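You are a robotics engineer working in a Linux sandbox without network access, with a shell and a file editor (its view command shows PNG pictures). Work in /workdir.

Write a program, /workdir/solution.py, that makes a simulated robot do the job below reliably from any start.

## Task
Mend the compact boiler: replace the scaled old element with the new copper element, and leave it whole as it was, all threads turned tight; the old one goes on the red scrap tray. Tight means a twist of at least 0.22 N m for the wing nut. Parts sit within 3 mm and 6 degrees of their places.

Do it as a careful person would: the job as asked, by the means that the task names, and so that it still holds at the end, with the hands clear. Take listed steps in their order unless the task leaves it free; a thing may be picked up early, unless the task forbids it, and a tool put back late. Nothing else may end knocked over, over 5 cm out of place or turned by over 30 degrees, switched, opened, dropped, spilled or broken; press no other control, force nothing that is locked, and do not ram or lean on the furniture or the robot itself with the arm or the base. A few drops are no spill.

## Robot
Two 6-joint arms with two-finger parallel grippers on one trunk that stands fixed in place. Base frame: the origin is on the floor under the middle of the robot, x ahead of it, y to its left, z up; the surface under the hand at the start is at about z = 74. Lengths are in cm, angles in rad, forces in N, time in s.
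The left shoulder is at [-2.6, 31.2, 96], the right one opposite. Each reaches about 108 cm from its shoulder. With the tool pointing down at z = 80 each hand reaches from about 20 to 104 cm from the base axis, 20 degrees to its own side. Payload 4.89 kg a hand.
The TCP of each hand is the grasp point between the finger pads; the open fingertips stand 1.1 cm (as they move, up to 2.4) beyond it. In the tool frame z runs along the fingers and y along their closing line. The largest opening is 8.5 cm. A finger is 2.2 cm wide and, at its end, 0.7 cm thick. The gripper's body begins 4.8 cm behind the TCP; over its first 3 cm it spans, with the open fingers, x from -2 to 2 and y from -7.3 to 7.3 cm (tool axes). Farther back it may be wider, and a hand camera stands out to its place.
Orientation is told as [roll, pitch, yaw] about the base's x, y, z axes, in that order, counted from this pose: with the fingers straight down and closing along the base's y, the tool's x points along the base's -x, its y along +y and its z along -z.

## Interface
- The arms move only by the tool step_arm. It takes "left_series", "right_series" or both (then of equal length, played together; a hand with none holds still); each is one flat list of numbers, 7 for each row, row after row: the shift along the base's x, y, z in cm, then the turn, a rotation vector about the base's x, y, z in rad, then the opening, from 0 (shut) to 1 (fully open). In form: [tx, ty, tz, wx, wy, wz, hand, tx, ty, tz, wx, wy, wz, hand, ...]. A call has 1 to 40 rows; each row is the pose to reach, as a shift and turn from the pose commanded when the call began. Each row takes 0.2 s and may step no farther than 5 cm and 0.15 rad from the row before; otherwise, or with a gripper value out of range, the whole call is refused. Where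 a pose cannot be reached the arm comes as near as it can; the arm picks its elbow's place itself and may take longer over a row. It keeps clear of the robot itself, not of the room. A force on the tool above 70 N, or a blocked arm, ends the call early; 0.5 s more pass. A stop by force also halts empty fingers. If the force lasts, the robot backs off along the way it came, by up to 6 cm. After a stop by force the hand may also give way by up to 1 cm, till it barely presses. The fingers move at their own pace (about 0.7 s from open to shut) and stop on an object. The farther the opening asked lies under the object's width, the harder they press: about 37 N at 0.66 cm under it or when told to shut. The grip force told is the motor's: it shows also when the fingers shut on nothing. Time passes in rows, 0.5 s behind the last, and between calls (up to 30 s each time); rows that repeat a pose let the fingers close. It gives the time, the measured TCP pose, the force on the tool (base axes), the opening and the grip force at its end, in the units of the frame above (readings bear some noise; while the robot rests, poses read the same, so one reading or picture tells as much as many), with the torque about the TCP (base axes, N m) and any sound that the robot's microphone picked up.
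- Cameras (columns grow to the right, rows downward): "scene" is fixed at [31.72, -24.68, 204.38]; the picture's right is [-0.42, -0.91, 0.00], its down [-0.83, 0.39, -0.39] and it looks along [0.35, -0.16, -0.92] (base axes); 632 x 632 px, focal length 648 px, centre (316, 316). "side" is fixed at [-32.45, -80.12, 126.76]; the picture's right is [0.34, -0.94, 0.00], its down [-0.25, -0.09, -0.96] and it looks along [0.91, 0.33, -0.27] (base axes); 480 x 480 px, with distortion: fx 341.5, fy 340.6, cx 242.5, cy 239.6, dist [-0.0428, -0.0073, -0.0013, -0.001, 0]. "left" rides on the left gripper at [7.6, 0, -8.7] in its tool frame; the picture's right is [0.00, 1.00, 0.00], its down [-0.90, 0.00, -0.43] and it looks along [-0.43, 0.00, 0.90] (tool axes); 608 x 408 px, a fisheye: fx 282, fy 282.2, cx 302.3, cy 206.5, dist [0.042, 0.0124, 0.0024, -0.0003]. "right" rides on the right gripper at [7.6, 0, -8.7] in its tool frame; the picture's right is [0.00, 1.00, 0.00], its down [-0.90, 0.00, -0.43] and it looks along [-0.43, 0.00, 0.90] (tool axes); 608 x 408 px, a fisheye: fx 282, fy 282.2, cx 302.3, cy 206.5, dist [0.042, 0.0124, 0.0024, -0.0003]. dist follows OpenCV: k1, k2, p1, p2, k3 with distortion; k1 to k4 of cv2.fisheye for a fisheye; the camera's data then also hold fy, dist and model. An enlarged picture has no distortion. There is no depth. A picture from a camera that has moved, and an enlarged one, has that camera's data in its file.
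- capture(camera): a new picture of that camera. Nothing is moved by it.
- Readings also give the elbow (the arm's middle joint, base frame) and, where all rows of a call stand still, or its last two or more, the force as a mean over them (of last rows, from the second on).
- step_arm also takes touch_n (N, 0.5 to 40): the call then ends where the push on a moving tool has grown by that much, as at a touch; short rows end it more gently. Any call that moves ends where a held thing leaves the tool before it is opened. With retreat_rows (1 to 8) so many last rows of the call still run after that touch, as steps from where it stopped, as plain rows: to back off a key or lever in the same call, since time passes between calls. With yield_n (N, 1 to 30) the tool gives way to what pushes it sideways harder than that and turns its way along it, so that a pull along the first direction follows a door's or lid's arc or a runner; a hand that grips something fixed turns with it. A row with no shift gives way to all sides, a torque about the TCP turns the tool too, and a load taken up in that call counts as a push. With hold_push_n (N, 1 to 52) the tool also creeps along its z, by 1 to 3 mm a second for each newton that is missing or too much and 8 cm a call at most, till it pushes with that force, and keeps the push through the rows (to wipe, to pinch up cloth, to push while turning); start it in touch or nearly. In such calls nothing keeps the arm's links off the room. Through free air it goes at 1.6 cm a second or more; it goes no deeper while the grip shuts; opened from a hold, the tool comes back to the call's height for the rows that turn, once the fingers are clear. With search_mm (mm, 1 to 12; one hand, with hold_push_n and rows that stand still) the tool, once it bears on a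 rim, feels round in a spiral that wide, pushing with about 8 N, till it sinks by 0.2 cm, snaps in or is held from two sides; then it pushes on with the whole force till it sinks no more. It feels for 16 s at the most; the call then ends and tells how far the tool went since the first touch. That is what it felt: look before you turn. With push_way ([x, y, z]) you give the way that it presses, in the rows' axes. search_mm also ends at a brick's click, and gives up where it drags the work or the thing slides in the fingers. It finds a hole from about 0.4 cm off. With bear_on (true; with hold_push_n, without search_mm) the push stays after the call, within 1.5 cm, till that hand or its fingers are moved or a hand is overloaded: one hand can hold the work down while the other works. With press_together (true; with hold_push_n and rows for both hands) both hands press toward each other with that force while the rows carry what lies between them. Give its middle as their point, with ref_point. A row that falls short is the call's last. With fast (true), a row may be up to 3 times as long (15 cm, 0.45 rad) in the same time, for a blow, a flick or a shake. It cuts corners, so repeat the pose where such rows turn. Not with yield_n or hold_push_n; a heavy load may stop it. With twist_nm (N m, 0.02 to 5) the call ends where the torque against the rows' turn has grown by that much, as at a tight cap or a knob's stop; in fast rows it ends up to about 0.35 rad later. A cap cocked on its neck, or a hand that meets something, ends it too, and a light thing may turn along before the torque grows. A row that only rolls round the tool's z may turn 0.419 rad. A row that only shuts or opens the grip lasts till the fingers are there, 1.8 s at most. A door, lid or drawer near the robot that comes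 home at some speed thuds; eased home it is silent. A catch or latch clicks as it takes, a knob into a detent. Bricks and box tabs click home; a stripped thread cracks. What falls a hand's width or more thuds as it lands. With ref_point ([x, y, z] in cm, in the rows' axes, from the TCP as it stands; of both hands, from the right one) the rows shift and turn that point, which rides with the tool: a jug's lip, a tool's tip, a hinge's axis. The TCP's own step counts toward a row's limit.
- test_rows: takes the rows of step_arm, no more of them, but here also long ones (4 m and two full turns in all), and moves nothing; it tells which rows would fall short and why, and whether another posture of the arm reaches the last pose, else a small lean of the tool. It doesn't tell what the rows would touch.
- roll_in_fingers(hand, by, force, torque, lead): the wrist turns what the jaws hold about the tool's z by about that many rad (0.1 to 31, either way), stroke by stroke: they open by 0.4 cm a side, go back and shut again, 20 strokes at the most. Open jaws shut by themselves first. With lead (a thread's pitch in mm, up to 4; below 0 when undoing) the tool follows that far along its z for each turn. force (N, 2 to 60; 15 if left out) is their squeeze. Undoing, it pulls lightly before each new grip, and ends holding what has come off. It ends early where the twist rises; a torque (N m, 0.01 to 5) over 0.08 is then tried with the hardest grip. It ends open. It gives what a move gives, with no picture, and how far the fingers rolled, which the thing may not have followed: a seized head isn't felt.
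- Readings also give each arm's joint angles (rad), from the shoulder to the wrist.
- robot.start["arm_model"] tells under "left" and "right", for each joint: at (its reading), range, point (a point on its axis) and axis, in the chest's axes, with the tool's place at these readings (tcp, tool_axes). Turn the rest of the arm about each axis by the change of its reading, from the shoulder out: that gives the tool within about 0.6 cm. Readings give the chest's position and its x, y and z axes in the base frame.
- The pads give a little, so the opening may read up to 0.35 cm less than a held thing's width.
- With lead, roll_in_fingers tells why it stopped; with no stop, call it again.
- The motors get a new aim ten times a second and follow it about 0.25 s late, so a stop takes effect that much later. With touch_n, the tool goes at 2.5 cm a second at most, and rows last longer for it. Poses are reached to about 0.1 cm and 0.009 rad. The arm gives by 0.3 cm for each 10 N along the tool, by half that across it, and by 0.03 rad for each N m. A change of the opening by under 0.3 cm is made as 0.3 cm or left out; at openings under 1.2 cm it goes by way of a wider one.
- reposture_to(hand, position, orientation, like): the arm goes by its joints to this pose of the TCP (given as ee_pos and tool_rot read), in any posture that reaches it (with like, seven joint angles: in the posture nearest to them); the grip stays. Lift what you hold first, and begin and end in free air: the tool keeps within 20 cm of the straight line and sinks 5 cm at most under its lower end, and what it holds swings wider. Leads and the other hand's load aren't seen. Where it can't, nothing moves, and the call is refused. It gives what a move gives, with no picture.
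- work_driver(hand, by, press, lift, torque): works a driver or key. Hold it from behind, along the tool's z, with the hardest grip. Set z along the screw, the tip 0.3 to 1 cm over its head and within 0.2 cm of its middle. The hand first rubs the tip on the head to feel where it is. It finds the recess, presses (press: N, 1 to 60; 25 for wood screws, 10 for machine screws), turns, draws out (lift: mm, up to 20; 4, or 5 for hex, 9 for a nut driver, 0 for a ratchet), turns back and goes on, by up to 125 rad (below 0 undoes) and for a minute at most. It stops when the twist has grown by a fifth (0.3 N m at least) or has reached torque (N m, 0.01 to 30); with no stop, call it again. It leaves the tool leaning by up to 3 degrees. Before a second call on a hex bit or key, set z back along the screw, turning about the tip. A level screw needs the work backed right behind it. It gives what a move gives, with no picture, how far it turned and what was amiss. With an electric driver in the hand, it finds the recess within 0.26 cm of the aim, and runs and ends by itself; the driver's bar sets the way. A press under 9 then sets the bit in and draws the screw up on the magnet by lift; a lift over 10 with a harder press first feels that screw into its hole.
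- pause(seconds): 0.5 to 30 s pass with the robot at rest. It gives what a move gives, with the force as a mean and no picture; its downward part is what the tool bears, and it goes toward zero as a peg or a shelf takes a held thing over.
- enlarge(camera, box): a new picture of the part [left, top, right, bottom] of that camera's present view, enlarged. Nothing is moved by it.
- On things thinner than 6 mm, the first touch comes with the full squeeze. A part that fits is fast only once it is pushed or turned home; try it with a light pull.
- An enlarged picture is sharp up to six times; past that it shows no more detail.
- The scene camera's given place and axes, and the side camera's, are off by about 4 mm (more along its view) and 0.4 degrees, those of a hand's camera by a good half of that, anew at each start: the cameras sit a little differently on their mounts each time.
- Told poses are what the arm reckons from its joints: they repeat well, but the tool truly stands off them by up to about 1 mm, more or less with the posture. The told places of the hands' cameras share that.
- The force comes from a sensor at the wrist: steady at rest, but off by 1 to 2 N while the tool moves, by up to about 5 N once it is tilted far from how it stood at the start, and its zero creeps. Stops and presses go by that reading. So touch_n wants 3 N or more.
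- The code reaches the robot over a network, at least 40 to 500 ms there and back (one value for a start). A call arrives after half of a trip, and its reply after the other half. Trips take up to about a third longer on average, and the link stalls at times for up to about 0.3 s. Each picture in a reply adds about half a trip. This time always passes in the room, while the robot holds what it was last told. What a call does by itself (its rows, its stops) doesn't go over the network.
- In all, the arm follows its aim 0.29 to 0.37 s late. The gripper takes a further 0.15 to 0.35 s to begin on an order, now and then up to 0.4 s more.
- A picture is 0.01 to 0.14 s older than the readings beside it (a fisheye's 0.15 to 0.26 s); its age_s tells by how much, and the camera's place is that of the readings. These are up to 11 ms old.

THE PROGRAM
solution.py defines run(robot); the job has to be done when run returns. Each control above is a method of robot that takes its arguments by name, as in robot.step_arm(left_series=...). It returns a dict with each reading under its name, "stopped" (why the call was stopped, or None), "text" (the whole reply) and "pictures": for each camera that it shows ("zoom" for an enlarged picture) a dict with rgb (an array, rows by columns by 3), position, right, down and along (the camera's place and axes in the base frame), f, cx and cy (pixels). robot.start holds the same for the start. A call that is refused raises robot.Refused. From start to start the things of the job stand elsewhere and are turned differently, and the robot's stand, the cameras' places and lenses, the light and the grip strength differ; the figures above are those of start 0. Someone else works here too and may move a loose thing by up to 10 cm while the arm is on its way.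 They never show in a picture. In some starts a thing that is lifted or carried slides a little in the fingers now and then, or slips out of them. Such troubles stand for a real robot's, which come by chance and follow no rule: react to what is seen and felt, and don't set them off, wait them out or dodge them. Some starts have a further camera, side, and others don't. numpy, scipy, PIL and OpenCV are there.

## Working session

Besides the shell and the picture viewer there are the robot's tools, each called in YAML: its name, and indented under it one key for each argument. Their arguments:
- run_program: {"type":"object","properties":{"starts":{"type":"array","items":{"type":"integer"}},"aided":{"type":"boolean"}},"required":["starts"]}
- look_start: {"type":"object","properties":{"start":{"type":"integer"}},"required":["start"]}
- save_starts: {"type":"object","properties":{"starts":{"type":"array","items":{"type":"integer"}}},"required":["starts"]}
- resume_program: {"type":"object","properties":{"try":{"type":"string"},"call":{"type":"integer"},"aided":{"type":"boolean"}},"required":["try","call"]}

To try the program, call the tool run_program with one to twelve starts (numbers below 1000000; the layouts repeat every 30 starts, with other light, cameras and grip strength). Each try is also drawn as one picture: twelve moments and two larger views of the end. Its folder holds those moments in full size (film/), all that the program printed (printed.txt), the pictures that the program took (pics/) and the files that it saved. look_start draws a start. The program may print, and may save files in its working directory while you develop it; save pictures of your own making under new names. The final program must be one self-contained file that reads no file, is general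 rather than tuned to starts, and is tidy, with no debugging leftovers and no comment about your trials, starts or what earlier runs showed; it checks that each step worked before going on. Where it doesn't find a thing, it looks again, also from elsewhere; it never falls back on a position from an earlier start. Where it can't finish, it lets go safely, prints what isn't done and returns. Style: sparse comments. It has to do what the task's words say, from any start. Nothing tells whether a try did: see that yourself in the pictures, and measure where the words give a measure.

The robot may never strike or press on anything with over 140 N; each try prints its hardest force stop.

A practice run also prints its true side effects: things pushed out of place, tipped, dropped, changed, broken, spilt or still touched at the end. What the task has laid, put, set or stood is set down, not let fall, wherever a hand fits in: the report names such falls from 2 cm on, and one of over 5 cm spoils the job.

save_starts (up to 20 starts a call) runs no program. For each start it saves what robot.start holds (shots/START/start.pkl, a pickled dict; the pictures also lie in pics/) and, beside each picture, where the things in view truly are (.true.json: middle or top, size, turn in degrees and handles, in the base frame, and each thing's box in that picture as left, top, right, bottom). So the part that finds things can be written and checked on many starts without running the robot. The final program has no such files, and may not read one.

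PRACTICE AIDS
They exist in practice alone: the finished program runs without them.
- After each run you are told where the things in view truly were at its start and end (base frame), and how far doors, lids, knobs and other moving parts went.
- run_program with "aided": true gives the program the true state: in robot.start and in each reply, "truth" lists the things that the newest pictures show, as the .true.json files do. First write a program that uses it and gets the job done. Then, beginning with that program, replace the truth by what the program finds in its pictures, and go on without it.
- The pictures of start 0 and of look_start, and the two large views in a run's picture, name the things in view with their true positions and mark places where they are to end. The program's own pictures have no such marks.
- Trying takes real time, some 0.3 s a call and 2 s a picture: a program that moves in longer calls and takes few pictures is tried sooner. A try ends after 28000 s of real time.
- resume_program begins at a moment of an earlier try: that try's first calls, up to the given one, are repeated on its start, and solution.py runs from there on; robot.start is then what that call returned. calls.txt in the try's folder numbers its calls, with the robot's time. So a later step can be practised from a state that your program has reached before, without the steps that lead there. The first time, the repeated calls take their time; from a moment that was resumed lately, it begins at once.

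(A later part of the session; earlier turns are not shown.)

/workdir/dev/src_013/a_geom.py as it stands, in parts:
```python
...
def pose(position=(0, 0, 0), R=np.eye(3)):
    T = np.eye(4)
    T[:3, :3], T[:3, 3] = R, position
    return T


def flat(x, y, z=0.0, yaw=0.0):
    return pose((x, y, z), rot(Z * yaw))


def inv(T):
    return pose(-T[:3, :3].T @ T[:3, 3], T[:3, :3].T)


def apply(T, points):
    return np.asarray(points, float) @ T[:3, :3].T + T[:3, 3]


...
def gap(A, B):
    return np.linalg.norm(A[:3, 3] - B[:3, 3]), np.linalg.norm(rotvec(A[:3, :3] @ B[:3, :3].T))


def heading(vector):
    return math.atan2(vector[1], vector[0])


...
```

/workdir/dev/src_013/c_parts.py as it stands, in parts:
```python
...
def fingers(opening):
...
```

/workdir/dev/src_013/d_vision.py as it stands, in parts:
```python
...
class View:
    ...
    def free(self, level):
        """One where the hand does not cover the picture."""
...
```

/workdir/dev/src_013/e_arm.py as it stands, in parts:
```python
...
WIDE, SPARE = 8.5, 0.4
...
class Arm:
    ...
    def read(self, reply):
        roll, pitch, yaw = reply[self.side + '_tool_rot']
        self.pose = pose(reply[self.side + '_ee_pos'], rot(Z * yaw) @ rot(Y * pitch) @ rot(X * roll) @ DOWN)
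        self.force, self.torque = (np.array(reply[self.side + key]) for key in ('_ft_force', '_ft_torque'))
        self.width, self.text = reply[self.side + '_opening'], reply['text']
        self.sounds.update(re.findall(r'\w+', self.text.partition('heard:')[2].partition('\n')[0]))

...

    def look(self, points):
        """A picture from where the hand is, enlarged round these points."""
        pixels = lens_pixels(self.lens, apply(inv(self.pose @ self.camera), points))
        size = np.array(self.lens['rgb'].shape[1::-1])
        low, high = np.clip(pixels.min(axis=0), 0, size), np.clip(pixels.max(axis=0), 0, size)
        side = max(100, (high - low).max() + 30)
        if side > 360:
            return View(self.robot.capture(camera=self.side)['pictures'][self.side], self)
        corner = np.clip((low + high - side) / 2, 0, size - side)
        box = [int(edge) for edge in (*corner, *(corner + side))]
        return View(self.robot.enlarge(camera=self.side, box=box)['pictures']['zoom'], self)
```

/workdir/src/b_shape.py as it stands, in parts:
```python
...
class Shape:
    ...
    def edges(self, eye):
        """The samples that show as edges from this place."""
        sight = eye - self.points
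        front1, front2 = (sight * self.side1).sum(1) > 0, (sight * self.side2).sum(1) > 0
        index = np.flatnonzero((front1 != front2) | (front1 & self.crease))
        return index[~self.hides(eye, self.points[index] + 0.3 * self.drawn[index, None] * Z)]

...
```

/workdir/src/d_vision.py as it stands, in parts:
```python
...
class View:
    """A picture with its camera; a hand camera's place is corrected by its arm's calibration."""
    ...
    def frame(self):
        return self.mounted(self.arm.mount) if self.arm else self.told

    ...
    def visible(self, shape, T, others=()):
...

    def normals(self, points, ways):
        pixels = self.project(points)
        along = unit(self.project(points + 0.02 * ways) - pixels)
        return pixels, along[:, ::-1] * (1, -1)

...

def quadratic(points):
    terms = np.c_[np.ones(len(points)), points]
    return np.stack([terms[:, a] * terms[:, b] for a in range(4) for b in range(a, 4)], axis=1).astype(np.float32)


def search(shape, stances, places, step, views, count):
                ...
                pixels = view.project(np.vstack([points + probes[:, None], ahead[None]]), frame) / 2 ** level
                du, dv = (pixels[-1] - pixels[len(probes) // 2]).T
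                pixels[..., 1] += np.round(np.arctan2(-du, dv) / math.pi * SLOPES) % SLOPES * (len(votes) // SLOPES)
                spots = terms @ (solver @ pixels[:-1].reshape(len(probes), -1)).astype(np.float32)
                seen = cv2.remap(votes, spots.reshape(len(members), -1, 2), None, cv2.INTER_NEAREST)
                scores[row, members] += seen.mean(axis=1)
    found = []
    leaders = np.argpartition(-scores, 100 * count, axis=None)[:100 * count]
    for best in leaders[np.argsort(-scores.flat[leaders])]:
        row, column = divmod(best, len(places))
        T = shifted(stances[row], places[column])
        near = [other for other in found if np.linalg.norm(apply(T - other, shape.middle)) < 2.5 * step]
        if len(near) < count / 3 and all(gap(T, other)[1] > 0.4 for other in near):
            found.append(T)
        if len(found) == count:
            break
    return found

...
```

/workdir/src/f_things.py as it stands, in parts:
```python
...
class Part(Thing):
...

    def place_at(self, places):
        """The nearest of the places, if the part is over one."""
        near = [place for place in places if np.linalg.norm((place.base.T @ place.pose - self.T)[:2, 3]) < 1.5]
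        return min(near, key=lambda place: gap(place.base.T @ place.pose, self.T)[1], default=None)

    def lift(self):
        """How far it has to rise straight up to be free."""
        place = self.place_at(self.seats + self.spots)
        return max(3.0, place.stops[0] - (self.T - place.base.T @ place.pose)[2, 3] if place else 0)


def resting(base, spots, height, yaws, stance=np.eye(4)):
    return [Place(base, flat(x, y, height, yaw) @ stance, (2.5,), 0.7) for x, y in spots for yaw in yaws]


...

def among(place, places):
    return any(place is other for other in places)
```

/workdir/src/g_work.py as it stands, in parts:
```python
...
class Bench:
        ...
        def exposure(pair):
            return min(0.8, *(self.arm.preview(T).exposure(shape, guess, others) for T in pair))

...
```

```bash
cd /workdir && cat dev/src_013/f_things.py dev/src_013/g_work.py
```

```text
# ---------------------------------------------------------------- things

Grip = collections.namedtuple('Grip', 'pose width opening lying')
# stops are the heights over the place at which the hand halts; play is how far over it a first touch may come.
Place = collections.namedtuple('Place', 'base pose stops play')
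NUT_GAP = 2.8
ROUND = np.arange(24) * math.pi / 12
ACROSS = (-math.pi / 2, math.pi / 2)
TILTS = (0, -0.15, 0.15, -0.3, 0.3, -0.45, 0.45, -0.6, 0.6)


def grips(contact, depth, width, opening, yaws, tilts=(0,), lying=False):
    """The pads close on the contact pose along its y, and the fingertips reach past it by the depth."""
    return [Grip(contact @ flat(0, 0, 0, yaw) @ pose(R=rot(Y * angle) @ DOWN) @ flat(0, 0, depth - fingertip(width)),
                 width, opening, lying) for yaw in yaws for angle in tilts]


def nut_grips():
    return [grip for angle in (0, -0.1, 0.1, -0.2, 0.2)
            for grip in grips(flat(0, 0, 0.6 + abs(angle)), 0.35, 1.47, NUT_GAP, ACROSS, (angle,))]


def element_grips():
    found = grips(flat(0, 0, 2.15), 0.8, 2.04, 3.6, ROUND, TILTS)
    for quarter in range(4):
        side = flat(0, 0, 0, quarter * math.pi / 2)
        rim = side @ pose((4.9 if quarter % 2 else 2.7, 0, 0.25), np.roll(np.eye(3), 1, axis=0))
        found += grips(rim, 1.0, 0.5, 2.6, (0, math.pi), TILTS, True)
        if quarter % 2 == 0:
            found += grips(side @ pose(-4.5 * Z, rot(Y * math.pi / 2)), 1.8, 6.6, WIDE, (0, math.pi), TILTS, True)
    return found


class Thing:
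    """T is its pose in the base frame; seen tells whether it is believed to be there.

    least is the share of its edges that a picture has to show. It repeats after a turn by period, 0 if it is round."""

    def __init__(self, name, shape, least, period=math.pi, stances=(np.eye(3),), turns=(0,), wobble=0.0):
        self.name, self.shape, self.least = name, shape, least
        self.period, self.turns, self.wobble = period, turns, wobble
        self.stances = [flat(0, 0, -(shape.hull @ R[2]).min()) @ pose(R=R) for R in stances]
        self.T, self.seen, self.fixed = None, False, False

    def spread(self):
        wobble = 0 if self.fixed else self.wobble
        return [0.5, 0.5, 2 * wobble, wobble, wobble, 0.15 if self.period else 0]

    def points(self):
        return apply(self.T, self.shape.hull)

    def middle(self):
        return apply(self.T, self.shape.middle)


class Part(Thing):
    """fixed tells that it sits in one of its seats, held there by its kind of fastening."""

    def __init__(self, name, shape, least, ways, fastening=None, sway=0.0, **more):
        super().__init__(name, shape, least, **more)
        self.grips, self.fastening, self.sway = ways, fastening, sway
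        self.seats, self.spots = [], []

    def lift(self):
        """How far it has to rise straight up to be free."""
        sunk = [place.stops[0] for place in self.seats + self.spots
                if place.stops[1:] and np.linalg.norm((place.base.T @ place.pose - self.T)[:3, 3]) < 1.5]
        return max([3.0, *sunk])


def resting(base, spots, height, yaws):
    return [Place(base, flat(x, y, height, yaw), (2.5,), 0.7) for x, y in spots for yaw in yaws]


def seats(base, y, height, yaws, stops, play):
    return [Place(base, flat(0, y, height, yaw), stops, play) for yaw in yaws]
# ---------------------------------------------------------------- seeing and moving at the bench

SIDES = (0, -1.2, 1.2)


class Bench:
    def __init__(self, robot):
        self.robot = robot
        self.arms = [Arm(robot, 'left'), Arm(robot, 'right')]
        self.arm = None
        self.board, self.boiler = Thing('board', BOARD, 0.3), Thing('boiler', BOILER, 0.3)
        self.tube, self.tray = Thing('tube', SOCKET, 0.3, 0), Thing('scrap tray', TRAY, 0.3)
        both = (0, math.pi)
        self.cover = Part('cover', COVER, 0.3, grips(flat(0, 0, 7.5), 0.6, 2.6, 5.0, ACROSS), 'snap', sway=4.5)
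        self.cover.seats = seats(self.boiler, 0, 89.4, both, (7.6, 1.3), 0.6)
        self.cover.spots = [*resting(self.board, [(-14, -50)], TABLE_TOP, both),
                            *resting(self.board, [(-16, 27), (-16, 24)], BOARD_TOP, both)]
        self.thermostat = Part('thermostat', THERMOSTAT, 0.35, grips(flat(0, 0, 1.0), 0.8, 4.0, 5.6, ROUND, TILTS),
                               'snap', period=0)
        self.thermostat.spots = seats(self.tube, 0, 0, ROUND, (9.6, 8.3), 0.6)
        self.nuts = [Part(f'{side} wing nut', NUT, 0.4, nut_grips(), 'thread',
                          turns=np.arange(-4, 4) * math.pi / 8) for side in ('left', 'right')]
        for nut, y in zip(self.nuts, (STUD, -STUD)):
            nut.seats = seats(self.boiler, y, NUT_SEAT, ROUND, (3.3, 1.8), 1.1)
            nut.spots = resting(self.boiler, [(-8.8, 5.3), (-8.8, 2.0)], BOILER_TOP, ACROSS)
        self.frame = Part('clamp frame', FRAME, 0.3, grips(flat(0, 0, 0.8), 0.5, 5.6, 7.0, ACROSS), sway=3.0)
        self.frame.seats = seats(self.boiler, 0, 90.8, both, (3.5, 2.1), 0.25)
        self.frame.spots = resting(self.boiler, [(-8.8, -8.6)], BOILER_TOP, both)
        lying = (np.eye(3), rot(Y * 1.38), rot(X * 1.24))
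        self.old, self.new = (Part(f'{age} element', ELEMENT, 0.3, element_grips(), stances=lying, wobble=0.08)
                              for age in ('old', 'new'))
        for element in self.old, self.new:
            element.seats = seats(self.boiler, 0, BOILER_TOP, both, (11.5, 2.2, 0.9), 0.25)
            element.spots = resting(self.board, [(-10.5, -23.5), (-13, -22.5), (-9, -22)], BOARD_TOP + 9.2, ROUND[::2])
        self.thermostat.seats = seats(self.old, 0, 3.05, ROUND, (9.6, 8.3), 2.0)
        self.scrap = resting(self.tray, [(0, 0), (-2.5, -1.5)], 9.6, ROUND[::2])
        self.parts = [self.cover, self.thermostat, *self.nuts, self.frame, self.old, self.new]

    def scenery(self, *skipped):
        """Shapes and poses of all that is known, but for the skipped things."""
        if self.arm and self.arm.part:
            self.arm.part.T = self.arm.pose @ self.arm.held
        things = [thing for thing in (self.board, self.boiler, self.tray, *self.parts)
                  if thing.T is not None and thing not in skipped]
        return [(TRAY_WALLS if thing is self.tray else thing.shape, thing.T) for thing in things] + [(ROOM, self.board.T)]

    def room(self, arm, T, opening):
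        return clearance(arm.body(T, opening), self.scenery(arm.part))

    def use(self, arm):
        if arm is not self.arm:
            self.withdraw()
            self.arm = arm
        if not arm.calibrated:
            self.calibrate()

    def withdraw(self):
        if self.arm:
            self.travel(self.arm.home)

    def travel(self, goal, opening=WIDE):
        """Up, across at the lowest height that is clear, and down to the goal."""
        arm = self.arm
        arm.aim = start = arm.pose
        jaw = 0 if arm.part else opening
        for rise in np.arange(0, 30, 1.0):
            height = max(start[2, 3], goal[2, 3]) + rise
            up, over = (shifted(T, Z * (height - T[2, 3])) for T in (start, goal))
            across = [arm.eased(T) for T in arm.sweep(up, over)]
            if all(self.room(arm, T, max(jaw, arm.width)) > 1.2 for T in across):
                break
        else:
            raise Trouble('there is no clear way for the hand')
        rising, sinking = ([arm.eased(T) for T in line(A, B, 3.0)] for A, B in ((start, up), (over, goal)))
        if arm.follow([*rising, *across, across[-1], *sinking], 3.5, jaw):
            raise Trouble('the hand was stopped on its way')

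    def face(self, point, distance, turn=0.0):
        """Brings the camera before the point, with the hand turned by that much from straight ahead."""
        arm = self.arm
        out, sight = point - arm.base, unit(Z - 0.5 * Y) if arm.part else Z
        for leaning, more in sorted(itertools.product(np.arange(0, 1.05, 0.1), (0, 4, 8, 14)), key=lambda c: c[0] + c[1] / 20):
            T = tool(point, heading(out) + turn, unit(np.cross(out, Z)) * leaning)
            T = shifted(T, point - apply(T @ arm.camera, sight * (distance + more)))
            if arm.reaches(T) and self.room(arm, T, arm.width if arm.part else WIDE) > 2:
                return self.travel(T)
        raise Trouble('the hand camera cannot get a view')

    def calibrate(self):
        """Finds the boiler and the hand camera's true place from three sides."""
        arm, shut = self.arm, self.cover.fixed
        shape, others = (SHUT_BOILER, []) if shut else (BOILER, self.scenery(self.boiler))
        views = []
        for turn in -1.3, 0, 1.3:
            self.face(apply(self.boiler.T, (-1, 0, 92)), 30 if shut else 23, turn)
            views.append(arm.look(apply(self.boiler.T, box(-12, 11, -11.5, 11.5, 89, 93))))
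        T, _ = fit(shape, self.boiler.T, views, [1.5, 1.5, 0.01, 0, 0, 0.04], 2.0 if shut else 0.6, others)
        T, seen = fit(shape, T, views, [0.5, 0.5, 0.01, 0, 0, 0.02], 0.6, others, calibrate=arm)
        if seen < self.boiler.least:
            raise Trouble('the boiler is not seen')
        self.move_boiler(T)
        arm.calibrated = True

    def move_boiler(self, T):
        for part in self.parts:
            if part.fixed:
                part.T = T @ inv(self.boiler.T) @ part.T
        self.boiler.T, self.boiler.seen = T, True

    def check(self, thing, reach=0.6):
        """Looks from where the hand is, and takes over the thing's pose if it shows there."""
        points = apply(thing.T, box(-12, 7, -11.5, 11.5, 90, 91)) if thing is self.boiler else thing.points()
        view = self.arm.look(points)
        others = self.scenery(thing, self.board if thing is self.tube else None)
        if self.arm.part and len(view.visible(thing.shape, thing.T, others)) < 25:
            return thing.seen
        T, seen = max((fit(thing.shape, thing.T @ flat(0, 0, 0, turn), [view], thing.spread(), reach, others)
                       for turn in thing.turns), key=lambda found: found[1])
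        thing.seen = seen > thing.least
        if thing.seen and thing is self.boiler:
            self.move_boiler(T)
        elif thing.seen:
            thing.T = T
        return thing.seen

    def check_grip(self):
        """Measures how the part sits in the fingers."""
        arm, part = self.arm, self.arm.part
        others = self.scenery(part)
        view = arm.look(part.points())
        T, seen = max((fit(part.shape, part.T @ flat(0, 0, 0, turn), [view], [0.4, 0.05, 0.4, 0.02, 0.12, 0.12], 0.6,
                           others, arm.pose @ flat(0, 0, 1.5)) for turn in part.turns if abs(turn) < 0.5),
                      key=lambda found: found[1])
        if not part.period:
            T = T @ flat(0, 0, 0, -yaw_of(inv(part.T) @ T))
        if seen > part.least:
            arm.held = inv(arm.pose) @ T
        return seen > part.least

    def ground(self, points, thing):
        """The points, each set on whatever lies uppermost at its place."""
        heights = [shape.top(apply(inv(T), points)) + T[2, 3] for shape, T in self.scenery(thing, *self.parts)]
        return np.c_[points[:, :2], np.clip(np.max(heights, axis=0), TABLE_TOP, BOILER_TOP)]

    def scan(self, thing, middle, span, turn):
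        """Searches the ground round about the middle, and looks closer at the best find."""
        shape = thing.shape
        step = shape.radius / 13
        places = self.ground(grid(middle, span, step), thing)
        self.face(places.mean(axis=0) + 3 * Z, 2.4 * span, turn)
        view = self.arm.look(np.vstack([places, places + Z * (shape.high - shape.low)[2]]))
        stances = [flat(0, 0, 0, yaw) @ stance for stance in thing.stances
                   for yaw in np.arange(0, math.pi * (1 if tilt(stance) < 0.1 else 2), 0.2)]
        others = self.scenery(thing)
        finds = [fit(shape, T, [view], [1, 1, *thing.spread()[2:]], 2.5 * step, others, pose(T[:3, 3]))
                 for T in search(shape, stances, places, step, [view], 10)]
        T, seen = max(finds, key=lambda found: found[1])
        if seen < 0.8 * thing.least:
            return False
        before, thing.T = thing.T, T
        self.face(thing.middle(), 17 + shape.radius, turn)
        if not self.check(thing):
            thing.T = before
        return thing.seen

    def locate(self, thing):
        """Looks round where the thing was, from several sides, and then all over the bench."""
        for turn in SIDES if thing.fixed else ():
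            self.face(thing.middle(), 17 + thing.shape.radius, turn)
            if self.check(thing, 1.2):
                return
        areas = [(thing.middle(), turn) for turn in SIDES]
        tiles = apply(self.board.T, [(x, y, 0) for x in (-10, 12) for y in (-50, -28, -6, 14, 34)])
        areas += [(tile, 0) for tile in sorted(tiles, key=lambda tile: np.linalg.norm((tile - thing.middle())[:2]))]
        if thing.fixed or not any(self.scan(thing, middle, 13, turn) for middle, turn in areas):
            raise Trouble(f'the {thing.name} was not found')

    def plan(self, part, places):
        """The arm, grip and place that suit best for bringing the part to one of the places, if any do."""
        held = self.arm.part is part
        arms = [self.arm] if held else self.arms
        ways = [self.arm.grip._replace(pose=inv(self.arm.held))] if held else \
            [grip for grip in part.grips if grip.lying == (tilt(part.T) > 0.6)]
        poses = np.array([grip.pose for grip in ways])
        goals = [place.base.T @ place.pose for place in places]
        others = self.scenery(part)
        loose = [(other.shape, other.T) for other in self.parts if other is not part and not other.fixed]

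        def strain(arm, T, lift):
            low, high = arm.posture(T @ poses), arm.posture(flat(0, 0, lift) @ T @ poses)
            leaning = np.arccos(np.clip(-(T @ poses)[:, 2, 2], -1, 1))
            cost = leaning + 0.1 * np.abs(low.spin) + 0.4 * np.maximum(1 - high.slack, 0)
            return np.where(low.free & (high.slack > -part.sway), cost, np.inf)

        @functools.cache
        def room(arm, way, place):
            T = part.T if place is None else goals[place]
            hand = arm.body(T @ poses[way], ways[way].opening, False)
            return clearance(hand, others if held else [(part.shape, T), *others], 0.8)

        @functools.cache
        def fits(place):
            sunk = places[place].stops[1:]
            path = [(part.shape, shifted(goals[place], Z * height)) for height in ((0, 3, 6) if sunk else (0.8,))]
            return clearance(path, loose if sunk else others) > 0.4

        costs = np.array([[strain(arm, goals[index], place.stops[0]) + 0.15 * index / len(places) + 0.3 * (arm is not self.arm)
                           + (0 if held else strain(arm, part.T, part.lift()))
                           for index, place in enumerate(places)] for arm in arms])
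        best, least = None, np.inf
        for option in np.argsort(costs, axis=None)[:3000]:
            side, place, way = np.unravel_index(option, costs.shape)
            arm, cost = arms[side], costs[side, place, way]
            if cost >= least:
                break
            tight = 0.8 if held else room(arm, way, None)
            if tight > 0.05 and fits(place):
                tight = min(tight, room(arm, way, place))
                if tight > (-0.1 if held else 0.05) and cost + 0.4 * (0.8 - tight) < least:
                    best, least = (arm, ways[way], places[place]), cost + 0.4 * (0.8 - tight)
        return best
```

```bash
cd /workdir && python - <<'P'
import re
def sub(f,a,b,n=1):
    s=open(f).read(); assert s.count(a)>=1,(f,a); 
    if n==1: assert s.count(a)==1,(f,a,s.count(a))
    open(f,'w').write(s.replace(a,b))
f='src/d_vision.py'
sub(f,'''    def normals(self, points, ways):''','''    def exposure(self, shape, T, others):
        """The share of the shape's edges that are in the picture and behind nothing else."""
        facing = shape.edges(apply(inv(T), self.frame[:3, 3]))
        return shape.weights[self.visible(shape, T, others)].sum() / (shape.weights[facing].sum() + 1)

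    def normals(self, points, ways):''')
sub(f,'''def quadratic(points):''','''def best(finds):
    return max(finds, key=lambda found: found[1])


def quadratic(points):''')
sub(f,'''    for best in leaders[np.argsort(-scores.flat[leaders])]:
        row, column = divmod(best, len(places))''','''    for leader in leaders[np.argsort(-scores.flat[leaders])]:
        row, column = divmod(leader, len(places))''')
f='src/e_arm.py'
sub(f,'''    def look(self, points):''','''    def preview(self, T):
        """A view that tells what the open hand's camera would have in sight at this pose."""
        view = View(self.lens)
        view.told, view.hand = T @ self.camera, [(fingers(WIDE), T)]
        return view

    def look(self, points):''')
f='src/f_things.py'
s=open(f).read()
a=s.index('    def place_at(self, places):'); b=s.index('def resting(')
s=s[:a]+'''    def lift(self, T):
        """How far it has to rise straight up from this pose to be free."""
        place = place_under(T, self.seats + self.spots)
        return max(3.0, place.stops[0] - (T - site(place))[2, 3] if place else 0)

    def seated(self):
        seat = place_under(self.T, self.seats)
        return bool(seat) and not differ(self.T, site(seat), seat.play + 0.3, 0.15)


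'''+s[b:]
s=s.replace('''def among(place, places):''','''def site(place):
    return place.base.T @ place.pose


def place_under(T, places):
    near = [place for place in places if np.linalg.norm((site(place) - T)[:2, 3]) < 1.5]
    return min(near, key=lambda place: gap(site(place), T)[1], default=None)


def among(place, places):''')
open(f,'w').write(s)
f='src/a_geom.py'
sub(f,'''def heading(vector):''','''def differ(A, B, distance, angle):
    return np.any(np.greater(gap(A, B), (distance, angle)))


def heading(vector):''')
P
ls runs; ls runs/*013* | head -30; sed -n 1,200p runs/013*0/printed.txt 2>/dev/null | head
```

```text
001_start0
003_start8
004_start8
005_start8
006_start8
007_start8
008_start8
009_start8
010_start8
011_start0
011_start1
011_start11
011_start12
011_start13
011_start14
011_start2
011_start3
011_start4
011_start5
011_start7
011_start9
012_start0
012_start13
012_start2
012_start7
013_start0
013_start13
013_start2
013_start7
runs/013_start0:
calls.txt
film.png
fits.pkl
log.txt
printed.txt
solution.py

runs/013_start13:
calls.txt
film.png
fits.pkl
log.txt
printed.txt
solution.py

runs/013_start2:
calls.txt
film.png
fits.pkl
log.txt
printed.txt
solution.py

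runs/013_start7:
calls.txt
film.png
fits.pkl
log.txt
printed.txt
[345 832.8] The boiler is mended.
```

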